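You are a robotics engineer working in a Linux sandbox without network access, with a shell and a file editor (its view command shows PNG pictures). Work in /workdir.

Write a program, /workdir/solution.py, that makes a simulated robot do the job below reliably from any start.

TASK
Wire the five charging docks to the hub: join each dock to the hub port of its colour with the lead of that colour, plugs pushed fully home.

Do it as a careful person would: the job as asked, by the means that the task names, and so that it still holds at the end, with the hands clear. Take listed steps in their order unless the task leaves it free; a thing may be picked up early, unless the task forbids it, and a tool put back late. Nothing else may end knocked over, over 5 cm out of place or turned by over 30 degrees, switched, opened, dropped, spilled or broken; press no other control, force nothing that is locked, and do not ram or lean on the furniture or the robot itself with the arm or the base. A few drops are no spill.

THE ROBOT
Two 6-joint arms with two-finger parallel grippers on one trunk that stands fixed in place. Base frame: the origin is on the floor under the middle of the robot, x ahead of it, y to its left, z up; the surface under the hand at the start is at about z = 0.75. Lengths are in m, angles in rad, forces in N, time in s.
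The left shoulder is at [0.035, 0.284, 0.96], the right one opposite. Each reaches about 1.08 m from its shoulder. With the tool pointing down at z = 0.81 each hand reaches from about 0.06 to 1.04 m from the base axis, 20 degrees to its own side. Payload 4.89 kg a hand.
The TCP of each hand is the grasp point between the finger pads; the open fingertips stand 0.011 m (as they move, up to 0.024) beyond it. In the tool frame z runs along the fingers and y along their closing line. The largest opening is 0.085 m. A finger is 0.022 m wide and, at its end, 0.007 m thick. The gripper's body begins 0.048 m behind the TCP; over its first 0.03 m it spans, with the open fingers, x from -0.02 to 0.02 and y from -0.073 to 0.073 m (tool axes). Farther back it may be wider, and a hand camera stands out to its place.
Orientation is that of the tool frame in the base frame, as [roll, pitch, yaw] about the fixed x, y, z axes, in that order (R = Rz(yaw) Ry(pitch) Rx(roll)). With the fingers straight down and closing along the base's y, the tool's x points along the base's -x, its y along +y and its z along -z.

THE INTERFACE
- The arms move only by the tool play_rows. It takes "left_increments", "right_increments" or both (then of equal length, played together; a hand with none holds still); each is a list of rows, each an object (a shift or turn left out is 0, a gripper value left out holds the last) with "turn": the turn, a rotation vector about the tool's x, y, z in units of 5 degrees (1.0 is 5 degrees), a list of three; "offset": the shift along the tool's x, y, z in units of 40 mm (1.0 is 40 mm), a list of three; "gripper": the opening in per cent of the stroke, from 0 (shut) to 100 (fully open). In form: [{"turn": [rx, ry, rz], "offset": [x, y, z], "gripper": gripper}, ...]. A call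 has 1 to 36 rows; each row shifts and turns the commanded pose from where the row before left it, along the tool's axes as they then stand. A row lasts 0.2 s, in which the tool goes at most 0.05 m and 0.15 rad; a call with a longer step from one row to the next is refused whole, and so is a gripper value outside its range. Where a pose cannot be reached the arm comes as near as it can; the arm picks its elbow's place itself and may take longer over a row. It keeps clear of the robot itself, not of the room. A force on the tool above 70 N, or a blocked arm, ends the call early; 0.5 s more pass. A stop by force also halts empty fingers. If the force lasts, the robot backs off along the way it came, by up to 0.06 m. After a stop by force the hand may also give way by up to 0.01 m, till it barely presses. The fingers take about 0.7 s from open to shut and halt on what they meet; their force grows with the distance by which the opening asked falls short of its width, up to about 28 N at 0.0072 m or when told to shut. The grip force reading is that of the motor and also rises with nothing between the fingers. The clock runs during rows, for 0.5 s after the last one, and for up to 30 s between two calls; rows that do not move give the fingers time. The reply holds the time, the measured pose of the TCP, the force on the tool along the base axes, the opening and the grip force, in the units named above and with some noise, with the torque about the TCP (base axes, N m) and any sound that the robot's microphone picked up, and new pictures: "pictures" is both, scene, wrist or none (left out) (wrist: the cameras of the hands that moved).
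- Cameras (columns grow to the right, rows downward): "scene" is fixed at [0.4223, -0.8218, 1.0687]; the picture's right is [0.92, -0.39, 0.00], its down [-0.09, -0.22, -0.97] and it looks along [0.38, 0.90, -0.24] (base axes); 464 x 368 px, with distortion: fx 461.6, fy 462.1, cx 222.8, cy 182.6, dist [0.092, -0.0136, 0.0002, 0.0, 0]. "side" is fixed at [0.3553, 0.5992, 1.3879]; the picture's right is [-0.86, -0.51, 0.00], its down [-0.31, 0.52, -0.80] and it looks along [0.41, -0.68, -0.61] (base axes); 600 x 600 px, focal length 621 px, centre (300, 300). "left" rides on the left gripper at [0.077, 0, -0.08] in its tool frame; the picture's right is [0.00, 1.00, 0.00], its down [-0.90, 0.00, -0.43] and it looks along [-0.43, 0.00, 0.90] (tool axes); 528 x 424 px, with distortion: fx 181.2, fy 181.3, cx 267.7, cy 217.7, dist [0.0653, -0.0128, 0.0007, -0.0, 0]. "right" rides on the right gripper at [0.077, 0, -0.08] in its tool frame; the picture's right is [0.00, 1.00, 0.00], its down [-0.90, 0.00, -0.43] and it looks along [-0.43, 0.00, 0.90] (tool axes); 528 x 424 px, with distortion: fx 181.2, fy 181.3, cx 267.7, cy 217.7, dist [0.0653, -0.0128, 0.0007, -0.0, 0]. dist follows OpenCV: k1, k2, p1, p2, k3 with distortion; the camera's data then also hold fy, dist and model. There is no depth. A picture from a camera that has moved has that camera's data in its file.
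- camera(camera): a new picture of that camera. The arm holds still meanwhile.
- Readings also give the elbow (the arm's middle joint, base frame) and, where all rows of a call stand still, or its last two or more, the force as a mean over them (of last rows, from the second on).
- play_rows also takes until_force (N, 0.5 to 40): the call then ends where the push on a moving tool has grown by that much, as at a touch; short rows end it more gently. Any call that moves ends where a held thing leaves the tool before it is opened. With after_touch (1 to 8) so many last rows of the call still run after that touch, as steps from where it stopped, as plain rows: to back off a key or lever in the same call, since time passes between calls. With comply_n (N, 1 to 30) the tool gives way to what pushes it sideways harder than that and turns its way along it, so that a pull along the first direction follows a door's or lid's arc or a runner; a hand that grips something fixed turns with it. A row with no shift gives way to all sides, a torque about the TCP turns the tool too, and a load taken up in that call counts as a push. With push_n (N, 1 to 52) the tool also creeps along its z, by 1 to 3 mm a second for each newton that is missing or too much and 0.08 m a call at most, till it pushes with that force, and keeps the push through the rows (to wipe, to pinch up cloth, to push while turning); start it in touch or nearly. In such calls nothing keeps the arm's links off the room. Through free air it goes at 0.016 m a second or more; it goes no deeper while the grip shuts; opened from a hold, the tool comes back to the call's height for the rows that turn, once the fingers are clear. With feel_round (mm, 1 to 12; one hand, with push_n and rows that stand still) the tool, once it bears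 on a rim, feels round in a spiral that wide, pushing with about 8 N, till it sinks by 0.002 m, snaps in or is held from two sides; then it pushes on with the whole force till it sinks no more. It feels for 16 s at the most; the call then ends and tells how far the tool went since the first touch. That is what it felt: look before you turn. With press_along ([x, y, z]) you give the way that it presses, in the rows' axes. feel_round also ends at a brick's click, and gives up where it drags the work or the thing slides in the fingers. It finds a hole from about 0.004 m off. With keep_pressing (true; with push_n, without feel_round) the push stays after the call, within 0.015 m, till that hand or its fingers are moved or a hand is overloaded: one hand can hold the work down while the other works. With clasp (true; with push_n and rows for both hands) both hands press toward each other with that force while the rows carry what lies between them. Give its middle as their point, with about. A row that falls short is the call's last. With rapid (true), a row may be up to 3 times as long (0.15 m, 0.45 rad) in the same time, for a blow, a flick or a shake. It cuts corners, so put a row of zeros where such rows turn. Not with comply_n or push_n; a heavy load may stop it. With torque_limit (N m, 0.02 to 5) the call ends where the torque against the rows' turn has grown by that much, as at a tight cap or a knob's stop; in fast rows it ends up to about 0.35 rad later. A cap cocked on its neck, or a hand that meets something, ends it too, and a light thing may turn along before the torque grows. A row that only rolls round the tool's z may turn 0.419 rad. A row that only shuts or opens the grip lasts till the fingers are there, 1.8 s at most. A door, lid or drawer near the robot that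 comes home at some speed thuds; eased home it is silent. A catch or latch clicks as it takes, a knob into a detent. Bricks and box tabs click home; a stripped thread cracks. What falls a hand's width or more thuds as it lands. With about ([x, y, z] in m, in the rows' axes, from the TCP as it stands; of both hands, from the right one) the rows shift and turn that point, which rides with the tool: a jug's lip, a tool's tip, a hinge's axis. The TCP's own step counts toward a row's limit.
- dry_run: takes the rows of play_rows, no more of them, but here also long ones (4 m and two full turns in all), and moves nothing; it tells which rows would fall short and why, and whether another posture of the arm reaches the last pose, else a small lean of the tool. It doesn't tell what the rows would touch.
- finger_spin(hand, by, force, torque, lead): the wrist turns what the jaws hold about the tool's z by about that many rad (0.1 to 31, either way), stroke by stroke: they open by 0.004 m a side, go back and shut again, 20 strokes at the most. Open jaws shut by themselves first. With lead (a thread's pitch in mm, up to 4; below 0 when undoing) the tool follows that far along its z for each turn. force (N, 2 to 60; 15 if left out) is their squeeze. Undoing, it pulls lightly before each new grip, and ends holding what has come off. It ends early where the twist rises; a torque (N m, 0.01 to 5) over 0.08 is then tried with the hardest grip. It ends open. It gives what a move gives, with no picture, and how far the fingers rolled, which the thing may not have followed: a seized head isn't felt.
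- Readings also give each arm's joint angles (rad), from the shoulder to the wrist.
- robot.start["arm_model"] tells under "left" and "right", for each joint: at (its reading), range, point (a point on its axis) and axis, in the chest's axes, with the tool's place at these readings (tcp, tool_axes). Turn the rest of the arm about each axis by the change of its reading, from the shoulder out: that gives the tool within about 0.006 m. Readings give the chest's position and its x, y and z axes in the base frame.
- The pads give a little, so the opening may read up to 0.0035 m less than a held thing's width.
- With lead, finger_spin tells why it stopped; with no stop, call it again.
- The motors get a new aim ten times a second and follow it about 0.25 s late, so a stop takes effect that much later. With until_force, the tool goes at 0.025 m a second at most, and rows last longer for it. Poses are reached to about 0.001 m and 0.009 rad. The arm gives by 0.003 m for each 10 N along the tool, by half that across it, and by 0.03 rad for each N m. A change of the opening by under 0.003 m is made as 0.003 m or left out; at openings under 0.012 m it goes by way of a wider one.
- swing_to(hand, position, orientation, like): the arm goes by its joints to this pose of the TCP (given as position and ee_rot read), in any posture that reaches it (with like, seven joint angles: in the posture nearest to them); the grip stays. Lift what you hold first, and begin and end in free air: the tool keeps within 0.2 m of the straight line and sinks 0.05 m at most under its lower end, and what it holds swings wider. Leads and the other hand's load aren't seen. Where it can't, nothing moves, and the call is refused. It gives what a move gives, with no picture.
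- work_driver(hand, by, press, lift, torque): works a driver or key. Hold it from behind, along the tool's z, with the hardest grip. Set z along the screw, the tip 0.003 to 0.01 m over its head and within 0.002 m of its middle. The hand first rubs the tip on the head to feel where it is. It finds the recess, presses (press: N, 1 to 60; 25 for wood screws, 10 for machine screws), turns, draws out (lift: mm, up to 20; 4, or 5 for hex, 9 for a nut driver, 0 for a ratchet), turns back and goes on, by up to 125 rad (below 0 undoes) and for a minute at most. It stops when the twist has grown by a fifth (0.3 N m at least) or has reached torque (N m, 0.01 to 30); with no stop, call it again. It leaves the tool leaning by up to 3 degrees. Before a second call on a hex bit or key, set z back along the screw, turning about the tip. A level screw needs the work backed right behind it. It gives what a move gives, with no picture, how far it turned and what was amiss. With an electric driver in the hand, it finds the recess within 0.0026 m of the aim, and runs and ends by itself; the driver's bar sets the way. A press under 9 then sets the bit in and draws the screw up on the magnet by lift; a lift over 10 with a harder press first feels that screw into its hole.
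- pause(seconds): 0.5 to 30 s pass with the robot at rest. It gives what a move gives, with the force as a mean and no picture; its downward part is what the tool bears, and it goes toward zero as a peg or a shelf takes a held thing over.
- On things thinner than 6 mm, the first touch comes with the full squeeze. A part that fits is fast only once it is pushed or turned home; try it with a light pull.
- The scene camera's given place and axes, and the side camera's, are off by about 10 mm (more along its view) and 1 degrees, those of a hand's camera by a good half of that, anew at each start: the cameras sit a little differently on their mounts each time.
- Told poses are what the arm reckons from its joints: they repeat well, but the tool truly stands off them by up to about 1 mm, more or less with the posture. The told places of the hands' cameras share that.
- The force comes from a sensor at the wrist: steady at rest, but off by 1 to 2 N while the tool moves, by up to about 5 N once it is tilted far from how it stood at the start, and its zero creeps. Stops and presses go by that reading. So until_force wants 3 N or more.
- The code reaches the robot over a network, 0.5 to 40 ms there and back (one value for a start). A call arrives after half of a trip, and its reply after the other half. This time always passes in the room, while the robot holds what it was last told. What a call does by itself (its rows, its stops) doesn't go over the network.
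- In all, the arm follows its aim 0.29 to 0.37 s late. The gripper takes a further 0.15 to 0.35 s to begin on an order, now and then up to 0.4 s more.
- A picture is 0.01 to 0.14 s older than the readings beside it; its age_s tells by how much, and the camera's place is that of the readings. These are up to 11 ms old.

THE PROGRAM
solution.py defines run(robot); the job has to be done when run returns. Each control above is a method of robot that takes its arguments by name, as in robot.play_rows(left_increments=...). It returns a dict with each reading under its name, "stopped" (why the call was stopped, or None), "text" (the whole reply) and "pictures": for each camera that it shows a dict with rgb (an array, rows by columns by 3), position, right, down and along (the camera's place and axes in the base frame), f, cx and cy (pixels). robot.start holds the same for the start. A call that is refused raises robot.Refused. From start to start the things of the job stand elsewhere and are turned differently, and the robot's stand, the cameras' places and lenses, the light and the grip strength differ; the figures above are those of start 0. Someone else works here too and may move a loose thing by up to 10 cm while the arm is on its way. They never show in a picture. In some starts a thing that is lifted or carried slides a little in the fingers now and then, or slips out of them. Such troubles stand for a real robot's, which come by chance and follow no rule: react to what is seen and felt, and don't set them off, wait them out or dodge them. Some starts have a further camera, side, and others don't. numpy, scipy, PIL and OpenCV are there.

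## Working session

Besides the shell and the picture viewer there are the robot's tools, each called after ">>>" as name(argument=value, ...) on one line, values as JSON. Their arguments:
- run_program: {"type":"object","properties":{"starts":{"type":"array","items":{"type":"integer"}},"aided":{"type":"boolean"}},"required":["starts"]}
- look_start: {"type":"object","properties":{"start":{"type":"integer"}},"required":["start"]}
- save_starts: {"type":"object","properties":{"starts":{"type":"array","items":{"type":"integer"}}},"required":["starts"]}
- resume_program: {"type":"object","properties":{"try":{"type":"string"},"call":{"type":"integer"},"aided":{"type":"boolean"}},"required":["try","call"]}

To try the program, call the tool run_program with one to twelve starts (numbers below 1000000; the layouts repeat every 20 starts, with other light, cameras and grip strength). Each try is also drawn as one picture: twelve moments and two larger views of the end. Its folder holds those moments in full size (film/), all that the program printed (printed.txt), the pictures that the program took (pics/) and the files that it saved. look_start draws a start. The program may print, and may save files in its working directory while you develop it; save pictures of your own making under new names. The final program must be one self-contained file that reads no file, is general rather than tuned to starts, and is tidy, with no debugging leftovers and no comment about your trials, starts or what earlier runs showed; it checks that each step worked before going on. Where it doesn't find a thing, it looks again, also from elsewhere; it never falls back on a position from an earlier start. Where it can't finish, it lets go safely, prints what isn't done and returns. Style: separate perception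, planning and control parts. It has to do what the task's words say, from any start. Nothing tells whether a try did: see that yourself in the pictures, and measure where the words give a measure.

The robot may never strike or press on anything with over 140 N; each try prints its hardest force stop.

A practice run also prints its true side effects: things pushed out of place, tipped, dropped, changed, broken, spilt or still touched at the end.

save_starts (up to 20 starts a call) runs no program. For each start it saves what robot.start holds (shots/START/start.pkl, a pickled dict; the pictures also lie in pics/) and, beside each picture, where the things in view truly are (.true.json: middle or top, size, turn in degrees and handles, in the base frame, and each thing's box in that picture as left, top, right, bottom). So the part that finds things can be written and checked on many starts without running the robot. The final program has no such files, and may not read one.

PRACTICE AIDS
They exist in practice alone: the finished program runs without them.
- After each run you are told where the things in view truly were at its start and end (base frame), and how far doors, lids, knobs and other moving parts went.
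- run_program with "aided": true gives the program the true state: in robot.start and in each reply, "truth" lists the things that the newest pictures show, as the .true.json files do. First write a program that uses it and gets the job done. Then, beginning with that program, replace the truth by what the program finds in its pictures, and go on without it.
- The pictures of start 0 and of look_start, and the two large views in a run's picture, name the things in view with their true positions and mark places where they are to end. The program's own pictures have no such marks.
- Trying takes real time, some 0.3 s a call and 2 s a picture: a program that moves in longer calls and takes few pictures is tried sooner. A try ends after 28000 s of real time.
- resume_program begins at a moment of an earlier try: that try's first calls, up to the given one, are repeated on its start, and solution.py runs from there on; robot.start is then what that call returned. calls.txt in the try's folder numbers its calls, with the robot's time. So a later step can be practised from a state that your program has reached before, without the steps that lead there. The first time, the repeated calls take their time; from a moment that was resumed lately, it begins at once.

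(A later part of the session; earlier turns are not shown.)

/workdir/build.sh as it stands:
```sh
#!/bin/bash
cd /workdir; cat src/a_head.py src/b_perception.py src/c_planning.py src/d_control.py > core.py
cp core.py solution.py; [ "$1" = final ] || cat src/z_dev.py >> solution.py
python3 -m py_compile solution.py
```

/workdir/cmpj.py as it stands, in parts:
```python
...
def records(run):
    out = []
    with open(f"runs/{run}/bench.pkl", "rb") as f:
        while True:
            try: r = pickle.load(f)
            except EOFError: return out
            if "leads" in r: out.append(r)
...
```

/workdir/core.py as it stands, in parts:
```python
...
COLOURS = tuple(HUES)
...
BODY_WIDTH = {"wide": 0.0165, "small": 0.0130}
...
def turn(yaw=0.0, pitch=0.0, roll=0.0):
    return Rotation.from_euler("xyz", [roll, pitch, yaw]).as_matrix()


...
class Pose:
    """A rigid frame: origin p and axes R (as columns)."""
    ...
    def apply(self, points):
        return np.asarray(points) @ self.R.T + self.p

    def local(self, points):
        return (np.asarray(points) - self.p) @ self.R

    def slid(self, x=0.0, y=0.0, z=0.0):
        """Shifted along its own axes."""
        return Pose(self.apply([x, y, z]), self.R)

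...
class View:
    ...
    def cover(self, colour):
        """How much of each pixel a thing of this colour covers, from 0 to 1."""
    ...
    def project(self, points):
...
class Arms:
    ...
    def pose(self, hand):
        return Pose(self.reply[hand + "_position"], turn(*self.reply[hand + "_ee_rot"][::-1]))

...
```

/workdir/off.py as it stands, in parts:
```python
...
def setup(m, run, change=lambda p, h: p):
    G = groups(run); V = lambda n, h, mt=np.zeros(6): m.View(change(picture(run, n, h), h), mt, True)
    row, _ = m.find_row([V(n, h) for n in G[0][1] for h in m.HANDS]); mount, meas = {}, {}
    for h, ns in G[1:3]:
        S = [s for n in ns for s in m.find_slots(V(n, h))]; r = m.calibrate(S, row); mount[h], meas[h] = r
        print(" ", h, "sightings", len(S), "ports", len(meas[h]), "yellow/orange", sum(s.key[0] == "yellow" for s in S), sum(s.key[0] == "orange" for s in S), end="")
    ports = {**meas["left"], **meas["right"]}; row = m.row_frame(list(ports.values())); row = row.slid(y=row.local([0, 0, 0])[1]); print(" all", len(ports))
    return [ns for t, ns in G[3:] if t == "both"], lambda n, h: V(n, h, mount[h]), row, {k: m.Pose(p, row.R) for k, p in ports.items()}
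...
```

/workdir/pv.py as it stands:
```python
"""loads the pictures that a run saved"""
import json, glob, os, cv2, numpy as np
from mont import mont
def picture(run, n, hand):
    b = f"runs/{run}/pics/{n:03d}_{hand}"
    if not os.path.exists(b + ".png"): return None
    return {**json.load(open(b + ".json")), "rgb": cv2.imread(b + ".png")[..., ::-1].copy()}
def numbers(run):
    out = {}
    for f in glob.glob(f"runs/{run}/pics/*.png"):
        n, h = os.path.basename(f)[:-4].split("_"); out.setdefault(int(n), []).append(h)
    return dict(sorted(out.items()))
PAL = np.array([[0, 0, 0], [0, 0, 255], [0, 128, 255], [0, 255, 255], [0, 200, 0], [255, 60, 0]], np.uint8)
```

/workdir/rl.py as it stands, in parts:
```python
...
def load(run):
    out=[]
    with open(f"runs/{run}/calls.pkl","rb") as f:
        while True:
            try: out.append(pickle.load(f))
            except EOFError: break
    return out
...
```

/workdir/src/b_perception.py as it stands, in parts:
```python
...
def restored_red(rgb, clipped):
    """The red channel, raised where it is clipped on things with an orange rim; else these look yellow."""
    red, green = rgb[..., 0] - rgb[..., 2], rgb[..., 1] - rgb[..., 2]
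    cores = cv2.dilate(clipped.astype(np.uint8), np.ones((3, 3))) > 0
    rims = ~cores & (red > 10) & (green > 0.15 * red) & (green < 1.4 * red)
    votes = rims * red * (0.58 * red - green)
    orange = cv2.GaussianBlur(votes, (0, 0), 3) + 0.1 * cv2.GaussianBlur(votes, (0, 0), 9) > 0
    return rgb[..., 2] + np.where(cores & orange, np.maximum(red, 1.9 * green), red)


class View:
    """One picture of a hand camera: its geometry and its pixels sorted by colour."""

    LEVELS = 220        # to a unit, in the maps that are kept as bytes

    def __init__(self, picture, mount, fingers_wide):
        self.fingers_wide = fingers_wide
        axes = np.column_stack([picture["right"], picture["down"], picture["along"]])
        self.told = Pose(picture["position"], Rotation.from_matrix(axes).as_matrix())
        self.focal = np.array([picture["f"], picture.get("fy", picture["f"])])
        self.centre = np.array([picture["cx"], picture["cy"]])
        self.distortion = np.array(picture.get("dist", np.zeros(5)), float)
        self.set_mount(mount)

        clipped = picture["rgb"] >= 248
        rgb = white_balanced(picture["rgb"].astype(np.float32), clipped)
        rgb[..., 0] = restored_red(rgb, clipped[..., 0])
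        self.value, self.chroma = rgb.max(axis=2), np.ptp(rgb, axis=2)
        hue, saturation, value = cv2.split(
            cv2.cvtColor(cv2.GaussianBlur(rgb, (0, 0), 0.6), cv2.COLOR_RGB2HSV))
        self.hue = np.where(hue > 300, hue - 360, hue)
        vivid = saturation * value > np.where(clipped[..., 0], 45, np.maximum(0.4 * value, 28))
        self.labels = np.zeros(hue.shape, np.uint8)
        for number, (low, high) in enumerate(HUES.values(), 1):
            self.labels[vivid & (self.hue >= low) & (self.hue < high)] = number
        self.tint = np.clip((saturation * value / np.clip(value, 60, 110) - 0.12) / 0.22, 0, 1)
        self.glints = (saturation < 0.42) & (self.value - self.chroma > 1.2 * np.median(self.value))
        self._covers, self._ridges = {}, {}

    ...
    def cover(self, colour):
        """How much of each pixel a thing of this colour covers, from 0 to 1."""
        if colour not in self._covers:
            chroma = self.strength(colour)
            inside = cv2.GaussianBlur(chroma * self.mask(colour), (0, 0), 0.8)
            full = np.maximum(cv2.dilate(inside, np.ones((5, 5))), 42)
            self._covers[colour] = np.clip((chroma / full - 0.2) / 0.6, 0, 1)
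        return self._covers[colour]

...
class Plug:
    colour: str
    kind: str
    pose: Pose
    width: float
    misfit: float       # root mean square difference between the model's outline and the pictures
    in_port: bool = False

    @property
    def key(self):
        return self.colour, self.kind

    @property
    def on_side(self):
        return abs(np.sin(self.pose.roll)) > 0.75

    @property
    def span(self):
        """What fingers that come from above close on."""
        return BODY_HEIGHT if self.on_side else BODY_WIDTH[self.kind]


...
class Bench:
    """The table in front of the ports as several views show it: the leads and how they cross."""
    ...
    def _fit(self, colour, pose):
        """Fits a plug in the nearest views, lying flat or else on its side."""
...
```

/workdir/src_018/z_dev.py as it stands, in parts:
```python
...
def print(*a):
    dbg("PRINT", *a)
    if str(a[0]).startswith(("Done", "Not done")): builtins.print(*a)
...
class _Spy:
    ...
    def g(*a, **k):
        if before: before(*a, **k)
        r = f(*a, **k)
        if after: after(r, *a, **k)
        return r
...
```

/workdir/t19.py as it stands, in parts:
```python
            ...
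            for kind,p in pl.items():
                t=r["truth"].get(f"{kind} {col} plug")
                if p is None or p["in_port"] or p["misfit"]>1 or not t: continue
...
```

View /workdir/v/a.png

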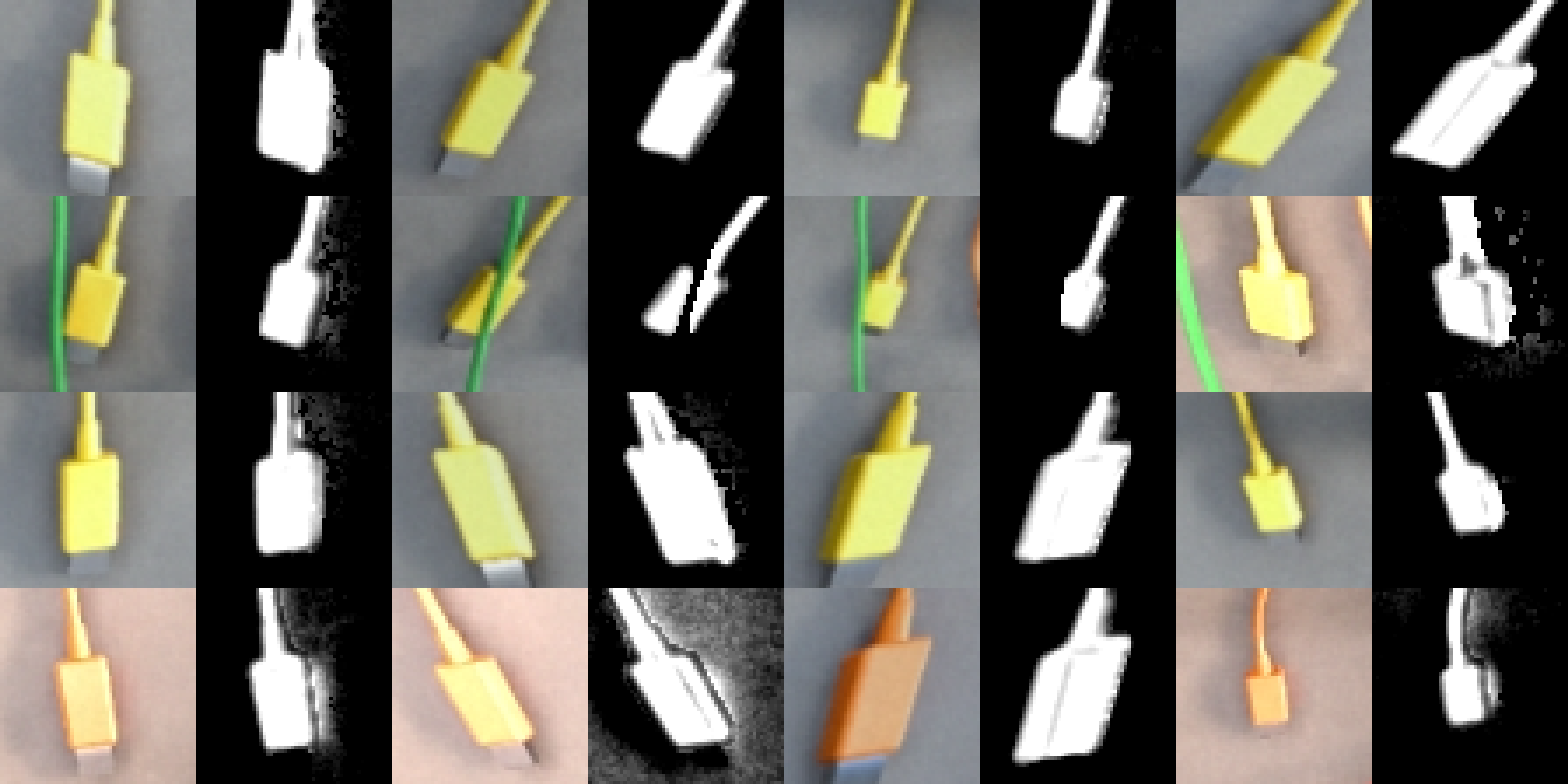

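```bash
cd /workdir && python3 - <<'EOF'
from off import *
import core as m
np.set_printoptions(linewidth=230)
S,V,row,ports=setup(m,"019_start37")
for (n,h),col,p in (((44,"right"),"yellow",(0.737,-0.183)),((433,"left"),"yellow",(0.806,-0.156)),((41,"left"),"yellow",(0.737,-0.183)),((516,"left"),"orange",(0.735,-0.005)),((44,"right"),"green",(0.765,-0.263))):
    v=V(n,h); x,y=np.rint(v.project(np.array([*p,0.755]))).astype(int); s=np.s_[y,x-17:x+23]
    print(n,h,col); print(" val ",v.value[s].round().astype(int)); print(" chr ",v.chroma[s].round().astype(int)); print(" hue ",v.hue[s].round().astype(int)); print(" cov ",(v.cover(col)[s]*100).round().astype(int))
EOF
```

```text
  left sightings 45 ports 8 yellow/orange 15 4  right sightings 51 ports 8 yellow/orange 8 12 all 10
44 right yellow
 val  [123 122 119 115 115 123 171 223 249 246 248 247 247 246 246 245 246 245 245 246 248 249 247 231 140 121 128 133 137 141 144 146 149 150 149 148 148 149 149 149]
 chr  [  3   4   3   1   8  33  75 108 113 107 105 103 103 102 102 101 101  98 100  96  90  81  75  68  48  30  22  21  18  14  11   8   8   7   6   5   6   5   4   4]
 hue  [217 237 255  -9  46  50  52  54  57  60  61  62  62  62  62  62  62  62  62  62  63  62  60  57  52  44  37  34  34  34  34  38  37  34  39  36  37  33  29  37]
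 cov  [  0   0   0   0   0  20  79 100 100 100 100 100 100 100 100 100 100 100 100 100 100 100 100 100 100  85  55  48   0  23  12   0   0   0   0   0   0   0   0   0]
433 left yellow
 val  [161 160 156 155 151 147 147 145 148 260 260 259 261 261 261 260 261 260 260 261 259 261 261 261 261 260 253 186 161 166 167 171 177 182 187 191 188 188 187 186]
 chr  [  5   4   2   2   2   1   5  20  53  90 107 107 106 104 100  98  95  97  93  86  74  60  57  73  90  96  87  69  49  29  24  22  22  20  18  18  15  16  11  10]
 hue  [229 240 240 182 168  43  45  52  59  61  60  60  60  60  60  60  60  60  60  60  60  60  60  60  60  60  59  52  42  34  28  26  29  30  29  30  32  34  33  33]
 cov  [  0   0   0   0   0   0   0  13  54 100 100 100 100 100 100 100 100 100 100 100  97  79  77 100 100 100 100  94  85  80   0   0   0   0   0   0   0  32   0   0]
41 left yellow
 val  [172 170 174 167 173 257 261 262 261 262 262 262 262 262 258 262 262 262 261 262 262 262 261 260 262 260 260 301 178 160 175 184 190 196 199 201 206 210 212 213]
 chr  [  3   4   8  18  39  65  80  76  71  72  72  71  67  68  64  66  65  57  43  22  10  13  27  39  47  56  69 129 100  48  37  29  27  25  22  20  17  17  16  16]
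 hue  [44 30 40 53 60 61 60 60 60 60 60 60 60 60 60 60 60 60 60 60 60 60 60 60 58 52 48 37 34 35 33 32 34 35 35 37 36 37 39 33]
 cov  [  0   0   0  12  55 100 100 100 100 100 100 100 100 100 100 100 100 100  75  26   6  16  76 100 100 100 100 100 100 100   0   0   0  68  53  47  36  33  32   0]
516 left orange
 val  [187 187 192 193 187 189 193 213 260 313 324 327 329 328 329 331 335 331 326 321 314 309 307 316 321 314 252 182 185 186 191 200 205 208 208 211 216 217 214 219]
 chr  [  4   6   6   4   7  14  28  55  98 134 148 152 152 148 152 154 156 154 148 138 116 100 100 116 128 116  86  53  41  34  30  26  23  23  21  21  17  17  15  14]
 hue  [19 17 12 -5  5 19 28 31 32 32 32 32 32 32 32 32 32 32 32 32 32 32 32 32 32 32 31 30 23 18 16 18 19 20 21 21 20 22 22 24]
 cov  [  0   0   0   0   0  12   8  30  75 100 100 100 100 100 100 100 100 100 100 100  95  81  88 100 100 100  84  38  36  94  88  71  60  58  50  49  33  33  26  23]
44 right green
 val  [121 120 117 116 112 110 110 119 146 182 197 196 195 196 195 196 196 195 194 196 197 206 218 215 199 188 172 134 109 104 109 115 119 124 129 134 134 137 137 136]
 chr  [  6   6   6   7   5   5  12  31  57  80  96 100 100 101 101 100 100 100 101 102 105 114 121 129 128 113  84  50  21   8   5   5   6   3   2   3   2   3   3   2]
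 hue  [193 193 193 191 185 169 149 136 131 129 129 129 129 128 128 128 128 128 129 129 129 129 129 128 128 127 125 124 119 104  72  59  66  71  69  58  70  76  67  53]
 cov  [  0   0   0   0   0   0   0  23  63 100 100 100 100 100 100 100 100 100 100 100 100 100 100 100 100 100  77  34   0   0   0   0   0   0   0   0   0   0   0   0]
```

```bash
cd /workdir && python3 - <<'EOF'
def sub(path, old, new):
    s = open(path).read(); assert s.count(old) == 1, (path, old, s.count(old)); open(path, "w").write(s.replace(old, new))
p = "src/b_perception.py"
sub(p, '''    return rgb[..., 2] + np.where(cores & orange, np.maximum(red, 1.9 * green), red)
''', '''    pale = cv2.dilate(green, np.ones((3, 3))) < 110
    return rgb[..., 2] + np.where(cores & orange & pale, np.maximum(red, 1.9 * green), red)
''')
sub(p, '''            full = np.maximum(cv2.dilate(inside, np.ones((5, 5))), 42)
''', '''            least = np.clip(SPILL * self.value, 42, max(SPILL * self.brightness, 42))      # keeps out what a bright lead casts on the table
            full = np.maximum(cv2.dilate(inside, np.ones((5, 5))), least)
''')
sub(p, '''        self.glints = (saturation < 0.42) & (self.value - self.chroma > 1.2 * np.median(self.value))
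''', '''        self.brightness = float(np.median(self.value))
        self.glints = (saturation < 0.42) & (self.value - self.chroma > 1.2 * self.brightness)
''')
sub(p, "class View:\n", "SPILL = 0.65\nclass View:\n")
EOF
./build.sh final; cat > fitb.py <<'EOF'
"""python3 fitb.py make | python3 fitb.py MODULE [NAME=value ...] : survey fits of loose plugs against their true places"""
import sys, pickle, importlib, numpy as np
from pv import picture
if sys.argv[1] == "make":
    from vb import records; from rl import load, pic
    import core as m; out = []
    for run in sys.argv[3:]:
        c = load(run); R = records(run)
        for r in R[:1] + R[4:5] + R[8:9]:
            k = r["nviews"] // 2; first = r["n"] - k + 1; P = [(c[i][2]["pictures"][h], r["mount"][h]) for i in range(first, first + 6) for h in c[i][2]["pictures"]]
            cases = []
            for col, (pts, plugs) in r["leads"].items():
                for kind, p in plugs.items():
                    t = r["truth"].get(f"{kind} {col} plug")
                    if p is None or p["in_port"] or t is None or t["centre"][2] > 0.756 or np.linalg.norm(np.array(t["centre"]) - p["pose"][0]) > 0.03: continue
                    cases.append((col, kind, m.Pose(t["centre"], m.turn(np.radians(t["yaw"] + 90))).slid(x=0.013 if kind == "wide" else 0.014).p, p["pose"][1], r["row"][0][2]))
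            out.append((run, r["n"], P, cases))
    pickle.dump(out, open(sys.argv[2], "wb")); print(len(out), sum(len(o[3]) for o in out)); sys.exit()
import cv2
m = importlib.import_module(sys.argv[2])
for a in sys.argv[3:]: setattr(m, a.split("=")[0], float(a.split("=")[1]))
res = []; rng = np.random.default_rng(0)
for run, n, P, cases in pickle.load(open(sys.argv[1], "rb")):
    b = m.Bench.__new__(m.Bench); b.views = [m.View({**p, "rgb": cv2.imdecode(p["rgb"], 1)}, mt, True) for p, mt in P]
    for col, kind, at, R, table in cases:
        yaw = np.arctan2(R[1, 0], R[0, 0]); true = m.Pose([*at[:2], table + 0.0041], m.turn(yaw))
        f = b._fit(col, m.Pose(true.p, m.turn(yaw + rng.normal() * 0.1)).slid(rng.normal() * 0.003, rng.normal() * 0.001))
        e = true.local(f.pose.apply([-0.013, 0, 0])) + [0.013, 0, 0]
        res.append((m.COLOURS.index(col), f.misfit, (f.width - m.BODY_WIDTH[kind]) * 1e3, *(e * 1e3), np.degrees(f.pose.pitch)))
res = np.array(res); ok = res[:, 1] < 1; g = res[ok]
print(" ".join(sys.argv[2:]), "n", len(res), "unfit", (~ok).sum(), np.bincount(res[~ok, 0].astype(int), minlength=5), "misfit p50/90/99", np.percentile(g[:, 1], [50, 90, 99]).round(3), "width err mean/sd %.2f %.2f" % (g[:, 2].mean(), g[:, 2].std()), "xyz mean", g[:, 3:6].mean(0).round(2), "sd", g[:, 3:6].std(0).round(2), "pitch sd %.1f" % g[:, 6].std())
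EOF
export OMP_NUM_THREADS=1 OPENBLAS_NUM_THREADS=1
python3 fitb.py make fit1.pkl $(ls runs | grep -E "^01[123]_start" | tr '\n' ' ')
(for a in "core_018" "core SPILL=0.5"; do python3 fitb.py fit1.pkl $a; done > /tmp/c1.txt 2>&1 &); for a in "core SPILL=0.65" "core SPILL=0.8"; do python3 fitb.py fit1.pkl $a; done; sleep 10; cat /tmp/c1.txt
```

```text
60 391
core SPILL=0.65 n 391 unfit 4 [1 0 0 0 3] misfit p50/90/99 [0.095 0.113 0.139] width err mean/sd 0.00 0.34 xyz mean [-0.24 -0.09  0.61] sd [0.47 0.52 0.59] pitch sd 1.0
core SPILL=0.8 n 391 unfit 4 [1 0 0 0 3] misfit p50/90/99 [0.095 0.114 0.15 ] width err mean/sd -0.05 0.38 xyz mean [-0.26 -0.09  0.59] sd [0.47 0.52 0.59] pitch sd 1.0
core_018 n 391 unfit 4 [1 0 0 0 3] misfit p50/90/99 [0.096 0.115 0.164] width err mean/sd 0.01 0.35 xyz mean [-0.23 -0.1   0.61] sd [0.47 0.53 0.59] pitch sd 0.9
core SPILL=0.5 n 391 unfit 4 [1 0 0 0 3] misfit p50/90/99 [0.095 0.114 0.139] width err mean/sd 0.01 0.34 xyz mean [-0.24 -0.09  0.61] sd [0.47 0.53 0.59] pitch sd 1.0
```

```bash
cd /workdir && export OMP_NUM_THREADS=1 OPENBLAS_NUM_THREADS=1; timeout 500 python3 off.py core 019_start37 3
```

```text
  left sightings 46 ports 8 yellow/orange 16 4  right sightings 51 ports 8 yellow/orange 8 12 all 10
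41 6 o480 (803 -30 w17.2 f0.13) (830 -95 w13.8 f0.12) | y485 (749 -187 w17.5 f0.11) (766 -119 w14.0 f0.15) other bad: []
150 6 o480 (803 -29 w17.1 f0.11) (829 -95 w13.5 f0.12) | y475 (716 -177 w17.6 f0.12) (683 -117 w13.7 f0.12) other bad: []
206 6 o480 (804 -30 w17.1 f0.11) (830 -95 w13.6 f0.12) | y480 (694 -177 w17.7 f0.13) (663 -104 w13.4 f0.21) other bad: []
280 6 o480 (803 -30 w17.1 f0.11) (830 -95 w13.5 f0.12) | y475 (695 -177 w17.4 f0.14) (684 -26 w14.8 finf) other bad: []
355 6 o480 (803 -30 w17.2 f0.11) (830 -95 w13.5 f0.12) | y475 (687 -199 w17.6 f0.17) (655 -238 w13.2 f0.13) other bad: []
433 6 o480 (803 -30 w17.2 f0.12) (829 -95 w13.6 f0.12) | y480 (817 -159 w17.3 f0.18) (657 -272 w13.2 f0.13) other bad: []
515 6 o480 (750 -3 w17.3 f0.15) (810 -91 w13.8 f0.13) | y480 (812 -159 w14.8 finf) (657 -272 w13.2 f0.20) other bad: []
578 6 o485 (772 19 w17.4 f0.13) (668 -38 w13.8 f0.14) | y480 (817 -159 w17.4 f0.21) (657 -272 w13.3 f0.16) other bad: []
643 12 o475 (683 67 w17.1 f0.11) (796 -51 w13.7 f0.13) | y490 (815 -158 w14.8 finf) (657 -273 w12.8 f0.10) other bad: []
712 6 o485 (735 218 w14.8 finf) (728 234 w14.8 finf) | y485 (817 -160 w16.6 f0.19) (657 -272 w13.0 f0.10) other bad: []
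792 6 o485 (679 99 w17.0 f0.09) (761 238 w13.5 f0.09) | y485 (818 -159 w16.3 f0.10) (657 -273 w13.1 f0.15) other bad: []
```

```bash
cd /workdir && python3 - <<'EOF'
def sub(path, old, new):
    s = open(path).read(); assert s.count(old) == 1, (path, old, s.count(old)); open(path, "w").write(s.replace(old, new))
p = "src/b_perception.py"
sub(p, "SPILL = 0.65\nclass View:\n", "class View:\n")
sub(p, '''            least = np.clip(SPILL * self.value, 42, max(SPILL * self.brightness, 42))      # keeps out what a bright lead casts on the table
''', '''            least = np.maximum(0.65 * np.minimum(self.value, self.brightness), 42)
''')
sub(p, '''        """How much of each pixel a thing of this colour covers, from 0 to 1."""
''', '''        """How much of each pixel a thing of this colour covers, from 0 to 1; its glow on the table counts little."""
''')
EOF
./build.sh && awk 'length>120' core.py | wc -l && sed -n '/^def white_balanced/,/def ridge/p' core.py
python3 - <<'EOF'
import pickle, numpy as np
R=[r for r in pickle.load(open("expo.pkl","rb")) if np.isfinite(r[3]).all()]
def g(r,k,ch): return max((p[ch] for p in r[4].get(k,[])),default=0)
print("orange G", [(r[0],r[1][0],int(g(r,"orangeP",1))) for r in sorted(R,key=lambda r:-g(r,"orangeP",1))[:10]])
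print("yellow B", [(r[0],r[1][0],int(g(r,"yellowP",2))) for r in sorted(R,key=lambda r:-g(r,"yellowP",2))[:10]])
print("plug/table", [(r[0],r[1][0],round(float(g(r,"greenP",1)/r[3][1]),2)) for r in sorted(R,key=lambda r:-g(r,"greenP",1)/r[3][1])[:10]])
print("warm", [(r[0],r[1][0],round(float(r[3][0]/r[3][2]),2)) for r in sorted(R,key=lambda r:-r[3][0]/r[3][2])[:6]])
print("cool", [(r[0],r[1][0],round(float(r[3][0]/r[3][2]),2)) for r in sorted(R,key=lambda r:r[3][0]/r[3][2])[:6]])
print("dark", [(r[0],r[1][0],int(r[3].mean())) for r in sorted(R,key=lambda r:r[3].mean())[:8]])
EOF
```

```text
0
def white_balanced(rgb, clipped):
    """A picture without its colour cast; a channel that was clipped stays the strongest of its pixel."""
    sample = rgb[::4, ::4].reshape(-1, 3)
    top = sample.max(axis=1)
    greys = sample[(top > 45) & (top < 235) & (np.ptp(sample, axis=1) < 0.35 * top)]
    if len(greys):
        rgb = rgb / np.median(greys / greys.mean(axis=1, keepdims=True), axis=0)
    return np.where(clipped, rgb.max(axis=2, keepdims=True), rgb)


def restored_red(rgb, clipped):
    """The red channel, raised where it is clipped on things with an orange rim; else these look yellow."""
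    red, green = rgb[..., 0] - rgb[..., 2], rgb[..., 1] - rgb[..., 2]
    cores = cv2.dilate(clipped.astype(np.uint8), np.ones((3, 3))) > 0
    rims = ~cores & (red > 10) & (green > 0.15 * red) & (green < 1.4 * red)
    votes = rims * red * (0.58 * red - green)
    orange = cv2.GaussianBlur(votes, (0, 0), 3) + 0.1 * cv2.GaussianBlur(votes, (0, 0), 9) > 0
    pale = cv2.dilate(green, np.ones((3, 3))) < 110
    return rgb[..., 2] + np.where(cores & orange & pale, np.maximum(red, 1.9 * green), red)


class View:
    """One picture of a hand camera: its geometry and its pixels sorted by colour."""

    LEVELS = 220        # to a unit, in the maps that are kept as bytes

    def __init__(self, picture, mount, fingers_wide):
        self.fingers_wide = fingers_wide
        axes = np.column_stack([picture["right"], picture["down"], picture["along"]])
        self.told = Pose(picture["position"], Rotation.from_matrix(axes).as_matrix())
        self.focal = np.array([picture["f"], picture.get("fy", picture["f"])])
        self.centre = np.array([picture["cx"], picture["cy"]])
        self.distortion = np.array(picture.get("dist", np.zeros(5)), float)
        self.set_mount(mount)

        clipped = picture["rgb"] >= 248
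        rgb = white_balanced(picture["rgb"].astype(np.float32), clipped)
        rgb[..., 0] = restored_red(rgb, clipped[..., 0])
        self.value, self.chroma = rgb.max(axis=2), np.ptp(rgb, axis=2)
        hue, saturation, value = cv2.split(
            cv2.cvtColor(cv2.GaussianBlur(rgb, (0, 0), 0.6), cv2.COLOR_RGB2HSV))
        self.hue = np.where(hue > 300, hue - 360, hue)
        vivid = saturation * value > np.where(clipped[..., 0], 45, np.maximum(0.4 * value, 28))
        self.labels = np.zeros(hue.shape, np.uint8)
        for number, (low, high) in enumerate(HUES.values(), 1):
            self.labels[vivid & (self.hue >= low) & (self.hue < high)] = number
        self.tint = np.clip((saturation * value / np.clip(value, 60, 110) - 0.12) / 0.22, 0, 1)
        self.brightness = float(np.median(self.value))
        self.glints = (saturation < 0.42) & (self.value - self.chroma > 1.2 * self.brightness)
        self._covers, self._ridges = {}, {}

    def set_mount(self, mount):
        """Applies the camera's offset from its told place (shift and turn, own axes)."""
        self.pose = self.told @ Pose(mount[:3], Rotation.from_rotvec(mount[3:]).as_matrix())

    def mask(self, colour):
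        return self.labels == COLOURS.index(colour) + 1

    def strength(self, colour):
        """The chroma of the pixels of this hue, without the pale blue that bare metal mirrors."""
        low, high = HUES[colour]
        return self.chroma * ((self.hue >= low - 4) & (self.hue < high + 4) & ~(self.glints & (colour == "blue")))

    def cover(self, colour):
        """How much of each pixel a thing of this colour covers, from 0 to 1; its glow on the table counts little."""
        if colour not in self._covers:
            chroma = self.strength(colour)
            inside = cv2.GaussianBlur(chroma * self.mask(colour), (0, 0), 0.8)
            least = np.maximum(0.65 * np.minimum(self.value, self.brightness), 42)
            full = np.maximum(cv2.dilate(inside, np.ones((5, 5))), least)
            self._covers[colour] = np.clip((chroma / full - 0.2) / 0.6, 0, 1)
        return self._covers[colour]

    def ridge(self, colour, pixels, layer=0):
orange G [(37, 'l', 204), (131, 'l', 186), (15, 'l', 182), (113, 'l', 178), (7, 'l', 176), (158, 'l', 176), (122, 'l', 175), (37, 'r', 173), (1, 'l', 173), (59, 'l', 173)]
yellow B [(37, 'l', 156), (55, 'l', 133), (37, 'r', 126), (55, 'r', 123), (7, 'l', 113), (59, 'r', 109), (1, 'l', 108), (154, 'l', 107), (143, 'r', 106), (59, 'l', 101)]
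plug/table [(159, 'l', 2.07), (147, 'l', 1.97), (52, 'l', 1.92), (115, 'l', 1.82), (159, 'r', 1.65), (145, 'l', 1.64), (116, 'l', 1.6), (141, 'l', 1.58), (114, 'l', 1.55), (111, 'l', 1.53)]
warm [(37, 'l', 1.25), (13, 'l', 1.15), (137, 'l', 1.14), (116, 'l', 1.13), (141, 'l', 1.12), (53, 'r', 1.11)]
cool [(101, 'r', 0.76), (115, 'r', 0.78), (17, 'r', 0.78), (101, 'l', 0.78), (129, 'l', 0.79), (2, 'r', 0.79)]
dark [(6, 'l', 55), (46, 'l', 85), (108, 'l', 85), (8, 'l', 86), (159, 'r', 87), (119, 'l', 87), (148, 'r', 88), (5, 'l', 90)]
```

>>> run_program(starts=[37,55,131,122,159,101,59], aided=true)

```text
start 37: the program ran to its end; ended at 857 s after 449 calls; force stops 0; side effects: none; picture: runs/024_start37/film.png
truly, at the start (base frame, m): blue charging lead middle [0.737, 0.383, 0.752]; wide blue plug middle [0.829, 0.296, 0.754], turned -117.0 degrees; small blue plug middle [0.86, 0.359, 0.754], turned -117.0 degrees; red charging lead middle [0.662, 0.13, 0.752]; wide red plug middle [0.781, 0.085, 0.754], turned -95.0 degrees; small red plug middle [0.785, 0.155, 0.754], turned -95.0 degrees; orange charging lead middle [0.687, -0.066, 0.752]; wide orange plug middle [0.792, -0.035, 0.754], turned -68.0 degrees; small orange plug middle [0.817, -0.101, 0.754], turned -68.0 degrees; yellow charging lead middle [0.626, -0.122, 0.752]; wide yellow plug middle [0.737, -0.185, 0.754], turned -104.0 degrees; small yellow plug middle [0.752, -0.116, 0.754], turned -104.0 degrees; green charging lead middle [0.658, -0.332, 0.752]; wide green plug middle [0.765, -0.263, 0.754], turned -73.0 degrees; small green plug middle [0.784, -0.331, 0.754], turned -73.0 degrees
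truly, at the end (base frame, m): blue charging lead middle [0.772, 0.007, 0.77]; wide blue plug middle [0.887, -0.085, 0.788], turned -90.0 degrees; small blue plug middle [0.886, 0.095, 0.788], turned -90.0 degrees; red charging lead middle [0.8, 0.115, 0.769]; wide red plug middle [0.887, -0.045, 0.788], turned -90.0 degrees; small red plug middle [0.886, 0.275, 0.788], turned -89.0 degrees; orange charging lead middle [0.781, -0.225, 0.772]; wide orange plug middle [0.887, -0.125, 0.788], turned -90.0 degrees; small orange plug middle [0.886, -0.355, 0.788], turned -90.0 degrees; yellow charging lead middle [0.776, 0.078, 0.769]; wide yellow plug middle [0.887, -0.005, 0.788], turned -90.0 degrees; small yellow plug middle [0.886, 0.185, 0.788], turned -90.0 degrees; green charging lead middle [0.768, -0.218, 0.767]; wide green plug middle [0.887, -0.165, 0.788], turned -90.0 degrees; small green plug middle [0.886, -0.265, 0.788], turned -90.0 degrees; docked smartwatch middle [0.948, -0.355, 0.814], turned -90.0 degrees
Done: all ten plugs are home.

start 55: the program ran to its end; ended at 878 s after 453 calls; force stops 0; side effects: none; picture: runs/024_start55/film.png
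truly, at the start (base frame, m): blue charging lead middle [0.668, 0.196, 0.752]; wide blue plug middle [0.795, 0.192, 0.754], turned -76.0 degrees; small blue plug middle [0.777, 0.259, 0.754], turned -76.0 degrees; red charging lead middle [0.707, 0.031, 0.752]; wide red plug middle [0.83, 0.064, 0.754], turned -59.0 degrees; small red plug middle [0.793, 0.123, 0.754], turned -59.0 degrees; orange charging lead middle [0.696, -0.094, 0.752]; wide orange plug middle [0.807, -0.032, 0.754], turned -76.0 degrees; small orange plug middle [0.823, -0.101, 0.754], turned -76.0 degrees; yellow charging lead middle [0.636, -0.163, 0.753]; wide yellow plug middle [0.765, -0.167, 0.754], turned -76.0 degrees; small yellow plug middle [0.742, -0.1, 0.754], turned -77.0 degrees; green charging lead middle [0.712, -0.25, 0.752]; wide green plug middle [0.837, -0.232, 0.754], turned -98.0 degrees; small green plug middle [0.827, -0.301, 0.754], turned -98.0 degrees; docked smartwatch middle [0.948, 0.135, 0.814], turned -90.0 degrees
truly, at the end (base frame, m): blue charging lead middle [0.772, -0.045, 0.769]; wide blue plug middle [0.887, -0.135, 0.788], turned -90.0 degrees; small blue plug middle [0.886, 0.045, 0.788], turned -90.0 degrees; red charging lead middle [0.8, 0.065, 0.769]; wide red plug middle [0.887, -0.095, 0.788], turned -90.0 degrees; small red plug middle [0.886, 0.225, 0.788], turned -89.0 degrees; orange charging lead middle [0.778, -0.291, 0.772]; wide orange plug middle [0.887, -0.175, 0.789], turned -90.0 degrees; small orange plug middle [0.886, -0.405, 0.788], turned -90.0 degrees; yellow charging lead middle [0.773, 0.035, 0.768]; wide yellow plug middle [0.887, -0.055, 0.788], turned -91.0 degrees; small yellow plug middle [0.886, 0.135, 0.788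], turned -89.0 degrees; green charging lead middle [0.768, -0.271, 0.767]; wide green plug middle [0.887, -0.215, 0.788], turned -90.0 degrees; small green plug middle [0.886, -0.315, 0.788], turned -90.0 degrees; docked smartwatch middle [0.948, -0.405, 0.814], turned -90.0 degrees
Done: all ten plugs are home.

start 131: the program ran to its end; ended at 869 s after 443 calls; force stops 0; side effects: none; picture: runs/024_start131/film.png
truly, at the start (base frame, m): blue charging lead middle [0.669, 0.129, 0.752]; wide blue plug middle [0.795, 0.115, 0.754], turned -80.0 degrees; small blue plug middle [0.782, 0.184, 0.754], turned -80.0 degrees; red charging lead middle [0.685, -0.019, 0.752]; wide red plug middle [0.806, -0.059, 0.754], turned -92.0 degrees; small red plug middle [0.808, 0.011, 0.754], turned -92.0 degrees; orange charging lead middle [0.732, -0.173, 0.752]; wide orange plug middle [0.84, -0.106, 0.754], turned -74.0 degrees; small orange plug middle [0.858, -0.174, 0.754], turned -74.0 degrees; yellow charging lead middle [0.687, -0.22, 0.753]; wide yellow plug middle [0.815, -0.226, 0.754], turned -77.0 degrees; small yellow plug middle [0.796, -0.158, 0.754], turned -77.0 degrees; green charging lead middle [0.69, -0.4, 0.752]; wide green plug middle [0.809, -0.445, 0.754], turned -126.0 degrees; small green plug middle [0.766, -0.5, 0.754], turned -126.0 degrees; docked smartwatch middle [0.948, 0.175, 0.814], turned -90.0 degrees
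truly, at the end (base frame, m): blue charging lead middle [0.772, -0.096, 0.77]; wide blue plug middle [0.887, -0.185, 0.788], turned -90.0 degrees; small blue plug middle [0.886, -0.005, 0.788], turned -90.0 degrees; red charging lead middle [0.8, 0.014, 0.769]; wide red plug middle [0.887, -0.145, 0.788], turned -91.0 degrees; small red plug middle [0.886, 0.175, 0.788], turned -90.0 degrees; orange charging lead middle [0.778, -0.339, 0.771]; wide orange plug middle [0.887, -0.225, 0.788], turned -90.0 degrees; small orange plug middle [0.886, -0.455, 0.788], turned -91.0 degrees; yellow charging lead middle [0.774, -0.014, 0.768]; wide yellow plug middle [0.887, -0.105, 0.788], turned -91.0 degrees; small yellow plug middle [0.886, 0.085, 0.788], turned -90.0 degrees; green charging lead middle [0.768, -0.319, 0.767]; wide green plug middle [0.887, -0.265, 0.788], turned -90.0 degrees; small green plug middle [0.886, -0.365, 0.788], turned -90.0 degrees; docked smartwatch middle [0.948, -0.455, 0.814], turned -90.0 degrees
Done: all ten plugs are home.

start 122: the program ran to its end; ended at 918 s after 471 calls; force stops 0; side effects: none; picture: runs/024_start122/film.png
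truly, at the start (base frame, m): blue charging lead middle [0.589, 0.188, 0.75]; wide blue plug middle [0.691, 0.115, 0.755], turned -110.0 degrees; small blue plug middle [0.715, 0.18, 0.754], turned -109.0 degrees; red charging lead middle [0.712, 0.127, 0.752]; wide red plug middle [0.832, 0.084, 0.754], turned -94.0 degrees; small red plug middle [0.836, 0.154, 0.754], turned -94.0 degrees; orange charging lead middle [0.674, -0.016, 0.752]; wide orange plug middle [0.799, -0.04, 0.754], turned -117.0 degrees; small orange plug middle [0.766, -0.102, 0.754], turned -117.0 degrees; yellow charging lead middle [0.719, -0.186, 0.752]; wide yellow plug middle [0.819, -0.264, 0.754], turned -112.0 degrees; small yellow plug middle [0.844, -0.198, 0.754], turned -112.0 degrees; green charging lead middle [0.726, -0.43, 0.752]; wide green plug middle [0.807, -0.332, 0.754], turned -56.0 degrees; small green plug middle [0.845, -0.391, 0.754], turned -56.0 degrees; docked smartwatch middle [0.948, -0.355, 0.814], turned -90.0 degrees
truly, at the end (base frame, m): blue charging lead middle [0.773, 0.004, 0.766]; wide blue plug middle [0.887, -0.085, 0.788], turned -90.0 degrees; small blue plug middle [0.886, 0.095, 0.788], turned -90.0 degrees; red charging lead middle [0.799, 0.115, 0.77]; wide red plug middle [0.887, -0.045, 0.788], turned -91.0 degrees; small red plug middle [0.886, 0.275, 0.788], turned -89.0 degrees; orange charging lead middle [0.778, -0.241, 0.771]; wide orange plug middle [0.887, -0.125, 0.788], turned -90.0 degrees; small orange plug middle [0.886, -0.355, 0.788], turned -91.0 degrees; yellow charging lead middle [0.774, 0.089, 0.768]; wide yellow plug middle [0.887, -0.005, 0.787], turned -90.0 degrees; small yellow plug middle [0.886, 0.185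, 0.788], turned -90.0 degrees; green charging lead middle [0.768, -0.208, 0.767]; wide green plug middle [0.887, -0.165, 0.788], turned -90.0 degrees; small green plug middle [0.886, -0.265, 0.788], turned -90.0 degrees; docked smartwatch middle [0.948, -0.355, 0.814], turned -90.0 degrees
Done: all ten plugs are home.

start 159: the program ran to its end; ended at 780 s after 411 calls; force stops 0; side effects: none; picture: runs/024_start159/film.png
truly, at the start (base frame, m): blue charging lead middle [0.625, 0.209, 0.752]; wide blue plug middle [0.751, 0.194, 0.754], turned -81.0 degrees; small blue plug middle [0.739, 0.263, 0.754], turned -81.0 degrees; red charging lead middle [0.726, 0.095, 0.752]; wide red plug middle [0.844, 0.047, 0.754], turned -96.0 degrees; small red plug middle [0.851, 0.117, 0.754], turned -96.0 degrees; orange charging lead middle [0.655, 0.001, 0.752]; wide orange plug middle [0.782, 0.006, 0.754], turned -104.0 degrees; small orange plug middle [0.764, -0.061, 0.754], turned -104.0 degrees; yellow charging lead middle [0.697, -0.126, 0.752]; wide yellow plug middle [0.798, -0.203, 0.754], turned -111.0 degrees; small yellow plug middle [0.822, -0.137, 0.754], turned -111.0 degrees; green charging lead middle [0.681, -0.429, 0.752]; wide green plug middle [0.779, -0.349, 0.754], turned -66.0 degrees; small green plug middle [0.806, -0.414, 0.754], turned -66.0 degrees
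truly, at the end (base frame, m): blue charging lead middle [0.772, 0.004, 0.769]; wide blue plug middle [0.887, -0.085, 0.788], turned -90.0 degrees; small blue plug middle [0.886, 0.095, 0.788], turned -90.0 degrees; red charging lead middle [0.8, 0.115, 0.769]; wide red plug middle [0.887, -0.045, 0.788], turned -90.0 degrees; small red plug middle [0.886, 0.275, 0.788], turned -89.0 degrees; orange charging lead middle [0.778, -0.24, 0.771]; wide orange plug middle [0.887, -0.125, 0.788], turned -90.0 degrees; small orange plug middle [0.886, -0.355, 0.788], turned -91.0 degrees; yellow charging lead middle [0.774, 0.088, 0.768]; wide yellow plug middle [0.887, -0.005, 0.788], turned -90.0 degrees; small yellow plug middle [0.886, 0.185, 0.788], turned -90.0 degrees; green charging lead middle [0.768, -0.214, 0.767]; wide green plug middle [0.887, -0.165, 0.788], turned -90.0 degrees; small green plug middle [0.886, -0.265, 0.788], turned -90.0 degrees; docked smartwatch middle [0.948, -0.355, 0.814], turned -90.0 degrees
Done: all ten plugs are home.

start 101: the program ran to its end; ended at 932 s after 477 calls; force stops 0; side effects: none; picture: runs/024_start101/film.png
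truly, at the start (base frame, m): blue charging lead middle [0.72, 0.289, 0.752]; wide blue plug middle [0.843, 0.256, 0.754], turned -89.0 degrees; small blue plug middle [0.84, 0.326, 0.754], turned -89.0 degrees; red charging lead middle [0.597, -0.007, 0.751]; wide red plug middle [0.715, -0.053, 0.754], turned -96.0 degrees; small red plug middle [0.721, 0.017, 0.754], turned -96.0 degrees; orange charging lead middle [0.715, -0.081, 0.754]; wide orange plug middle [0.828, -0.028, 0.754], turned -81.0 degrees; small orange plug middle [0.838, -0.097, 0.754], turned -81.0 degrees; yellow charging lead middle [0.638, -0.183, 0.752]; wide yellow plug middle [0.765, -0.174, 0.754], turned -70.0 degrees; small yellow plug middle [0.739, -0.108, 0.754], turned -70.0 degrees; green charging lead middle [0.592, -0.381, 0.751]; wide green plug middle [0.672, -0.282, 0.754], turned -55.0 degrees; small green plug middle [0.711, -0.34, 0.754], turned -55.0 degrees; docked smartwatch middle [0.948, -0.265, 0.814], turned -90.0 degrees
truly, at the end (base frame, m): blue charging lead middle [0.772, 0.008, 0.77]; wide blue plug middle [0.887, -0.085, 0.789], turned -90.0 degrees; small blue plug middle [0.886, 0.095, 0.788], turned -90.0 degrees; red charging lead middle [0.8, 0.115, 0.769]; wide red plug middle [0.887, -0.045, 0.788], turned -90.0 degrees; small red plug middle [0.886, 0.275, 0.788], turned -89.0 degrees; orange charging lead middle [0.778, -0.236, 0.768]; wide orange plug middle [0.887, -0.125, 0.788], turned -90.0 degrees; small orange plug middle [0.886, -0.355, 0.788], turned -90.0 degrees; yellow charging lead middle [0.773, 0.092, 0.769]; wide yellow plug middle [0.887, -0.005, 0.788], turned -91.0 degrees; small yellow plug middle [0.886, 0.185, 0.788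], turned -90.0 degrees; green charging lead middle [0.768, -0.208, 0.769]; wide green plug middle [0.887, -0.165, 0.788], turned -90.0 degrees; small green plug middle [0.886, -0.265, 0.788], turned -90.0 degrees; docked smartwatch middle [0.948, -0.355, 0.814], turned -90.0 degrees
Done: all ten plugs are home.

start 59: the program ran to its end; ended at 761 s after 407 calls; force stops 0; side effects: none; picture: runs/024_start59/film.png
truly, at the start (base frame, m): blue charging lead middle [0.625, 0.209, 0.752]; wide blue plug middle [0.751, 0.194, 0.754], turned -81.0 degrees; small blue plug middle [0.739, 0.263, 0.754], turned -81.0 degrees; red charging lead middle [0.726, 0.095, 0.752]; wide red plug middle [0.844, 0.047, 0.754], turned -96.0 degrees; small red plug middle [0.851, 0.117, 0.754], turned -96.0 degrees; orange charging lead middle [0.655, 0.001, 0.752]; wide orange plug middle [0.782, 0.006, 0.754], turned -104.0 degrees; small orange plug middle [0.764, -0.061, 0.754], turned -104.0 degrees; yellow charging lead middle [0.697, -0.126, 0.752]; wide yellow plug middle [0.798, -0.203, 0.754], turned -111.0 degrees; small yellow plug middle [0.822, -0.137, 0.754], turned -111.0 degrees; green charging lead middle [0.681, -0.429, 0.752]; wide green plug middle [0.779, -0.349, 0.754], turned -66.0 degrees; small green plug middle [0.806, -0.414, 0.754], turned -66.0 degrees
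truly, at the end (base frame, m): blue charging lead middle [0.772, 0.004, 0.769]; wide blue plug middle [0.887, -0.085, 0.788], turned -91.0 degrees; small blue plug middle [0.886, 0.095, 0.788], turned -90.0 degrees; red charging lead middle [0.8, 0.115, 0.769]; wide red plug middle [0.887, -0.045, 0.788], turned -90.0 degrees; small red plug middle [0.886, 0.275, 0.788], turned -89.0 degrees; orange charging lead middle [0.778, -0.24, 0.771]; wide orange plug middle [0.887, -0.125, 0.788], turned -90.0 degrees; small orange plug middle [0.886, -0.355, 0.788], turned -91.0 degrees; yellow charging lead middle [0.774, 0.088, 0.768]; wide yellow plug middle [0.887, -0.005, 0.788], turned -90.0 degrees; small yellow plug middle [0.886, 0.185, 0.788], turned -90.0 degrees; green charging lead middle [0.768, -0.213, 0.767]; wide green plug middle [0.887, -0.165, 0.788], turned -90.0 degrees; small green plug middle [0.886, -0.265, 0.788], turned -90.0 degrees; docked smartwatch middle [0.948, -0.355, 0.814], turned -90.0 degrees
Done: all ten plugs are home.
```

```bash
cd /workdir && python3 - <<'EOF'
import re, glob, numpy as np
for f in sorted(glob.glob("runs/024_*/log.txt")):
    L=open(f).read().splitlines()
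    fit=lambda k:[float(re.search(r" f([0-9.]+|inf)",l).group(1)) for l in L if f"  {k} " in l]
    loc,seat=fit("locate"),fit("seat")
    gaps=[l.split(") ")[1].split()[0] for l in L if "  seat " in l]
    print(f.split("/")[1],"jobs",sum(" CARRY " in l for l in L),"+",sum(" DRAW " in l for l in L),"locate max %.2f"%max(loc),"seat max %.2f"%max(seat),"unseen",gaps.count("None"),"most out %.1f mm"%max(float(g) for g in gaps if g!="None"),
          "long surveys",sum("SURVEY" in l and "SURVEY 12" not in l for l in L),"unfit",sum(l.count("finf") for l in L if "SURVEY" in l),"push fails",sum("push False" in l for l in L),"slid",sum("slid True" in l for l in L),[l.split("PRINT ")[1] for l in L if "PRINT" in l and "Done" not in l])
EOF
./build.sh final && cmp solution.py core.py && grep -cE "truth|pickle|dbg|open\(" solution.py; python3 -m pyflakes solution.py 2>&1 | head -3
```

```text
024_start101 jobs 11 + 2 locate max 0.09 seat max 0.12 unseen 0 most out -0.1 mm long surveys 0 unfit 0 push fails 0 slid 0 []
024_start122 jobs 11 + 2 locate max 0.12 seat max 0.15 unseen 0 most out 1.2 mm long surveys 0 unfit 1 push fails 0 slid 0 []
024_start131 jobs 10 + 2 locate max 0.11 seat max 0.17 unseen 0 most out 0.9 mm long surveys 0 unfit 0 push fails 0 slid 0 []
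024_start159 jobs 10 + 0 locate max 0.11 seat max 0.16 unseen 0 most out 0.9 mm long surveys 0 unfit 0 push fails 0 slid 0 []
024_start37 jobs 11 + 1 locate max 0.22 seat max 0.16 unseen 0 most out 0.4 mm long surveys 0 unfit 0 push fails 0 slid 0 []
024_start55 jobs 10 + 2 locate max 0.13 seat max 0.14 unseen 0 most out 0.3 mm long surveys 0 unfit 0 push fails 0 slid 0 []
024_start59 jobs 10 + 0 locate max 0.11 seat max 0.10 unseen 0 most out 0.3 mm long surveys 0 unfit 0 push fails 0 slid 0 []
0
python3.13: No module named pyflakes
```

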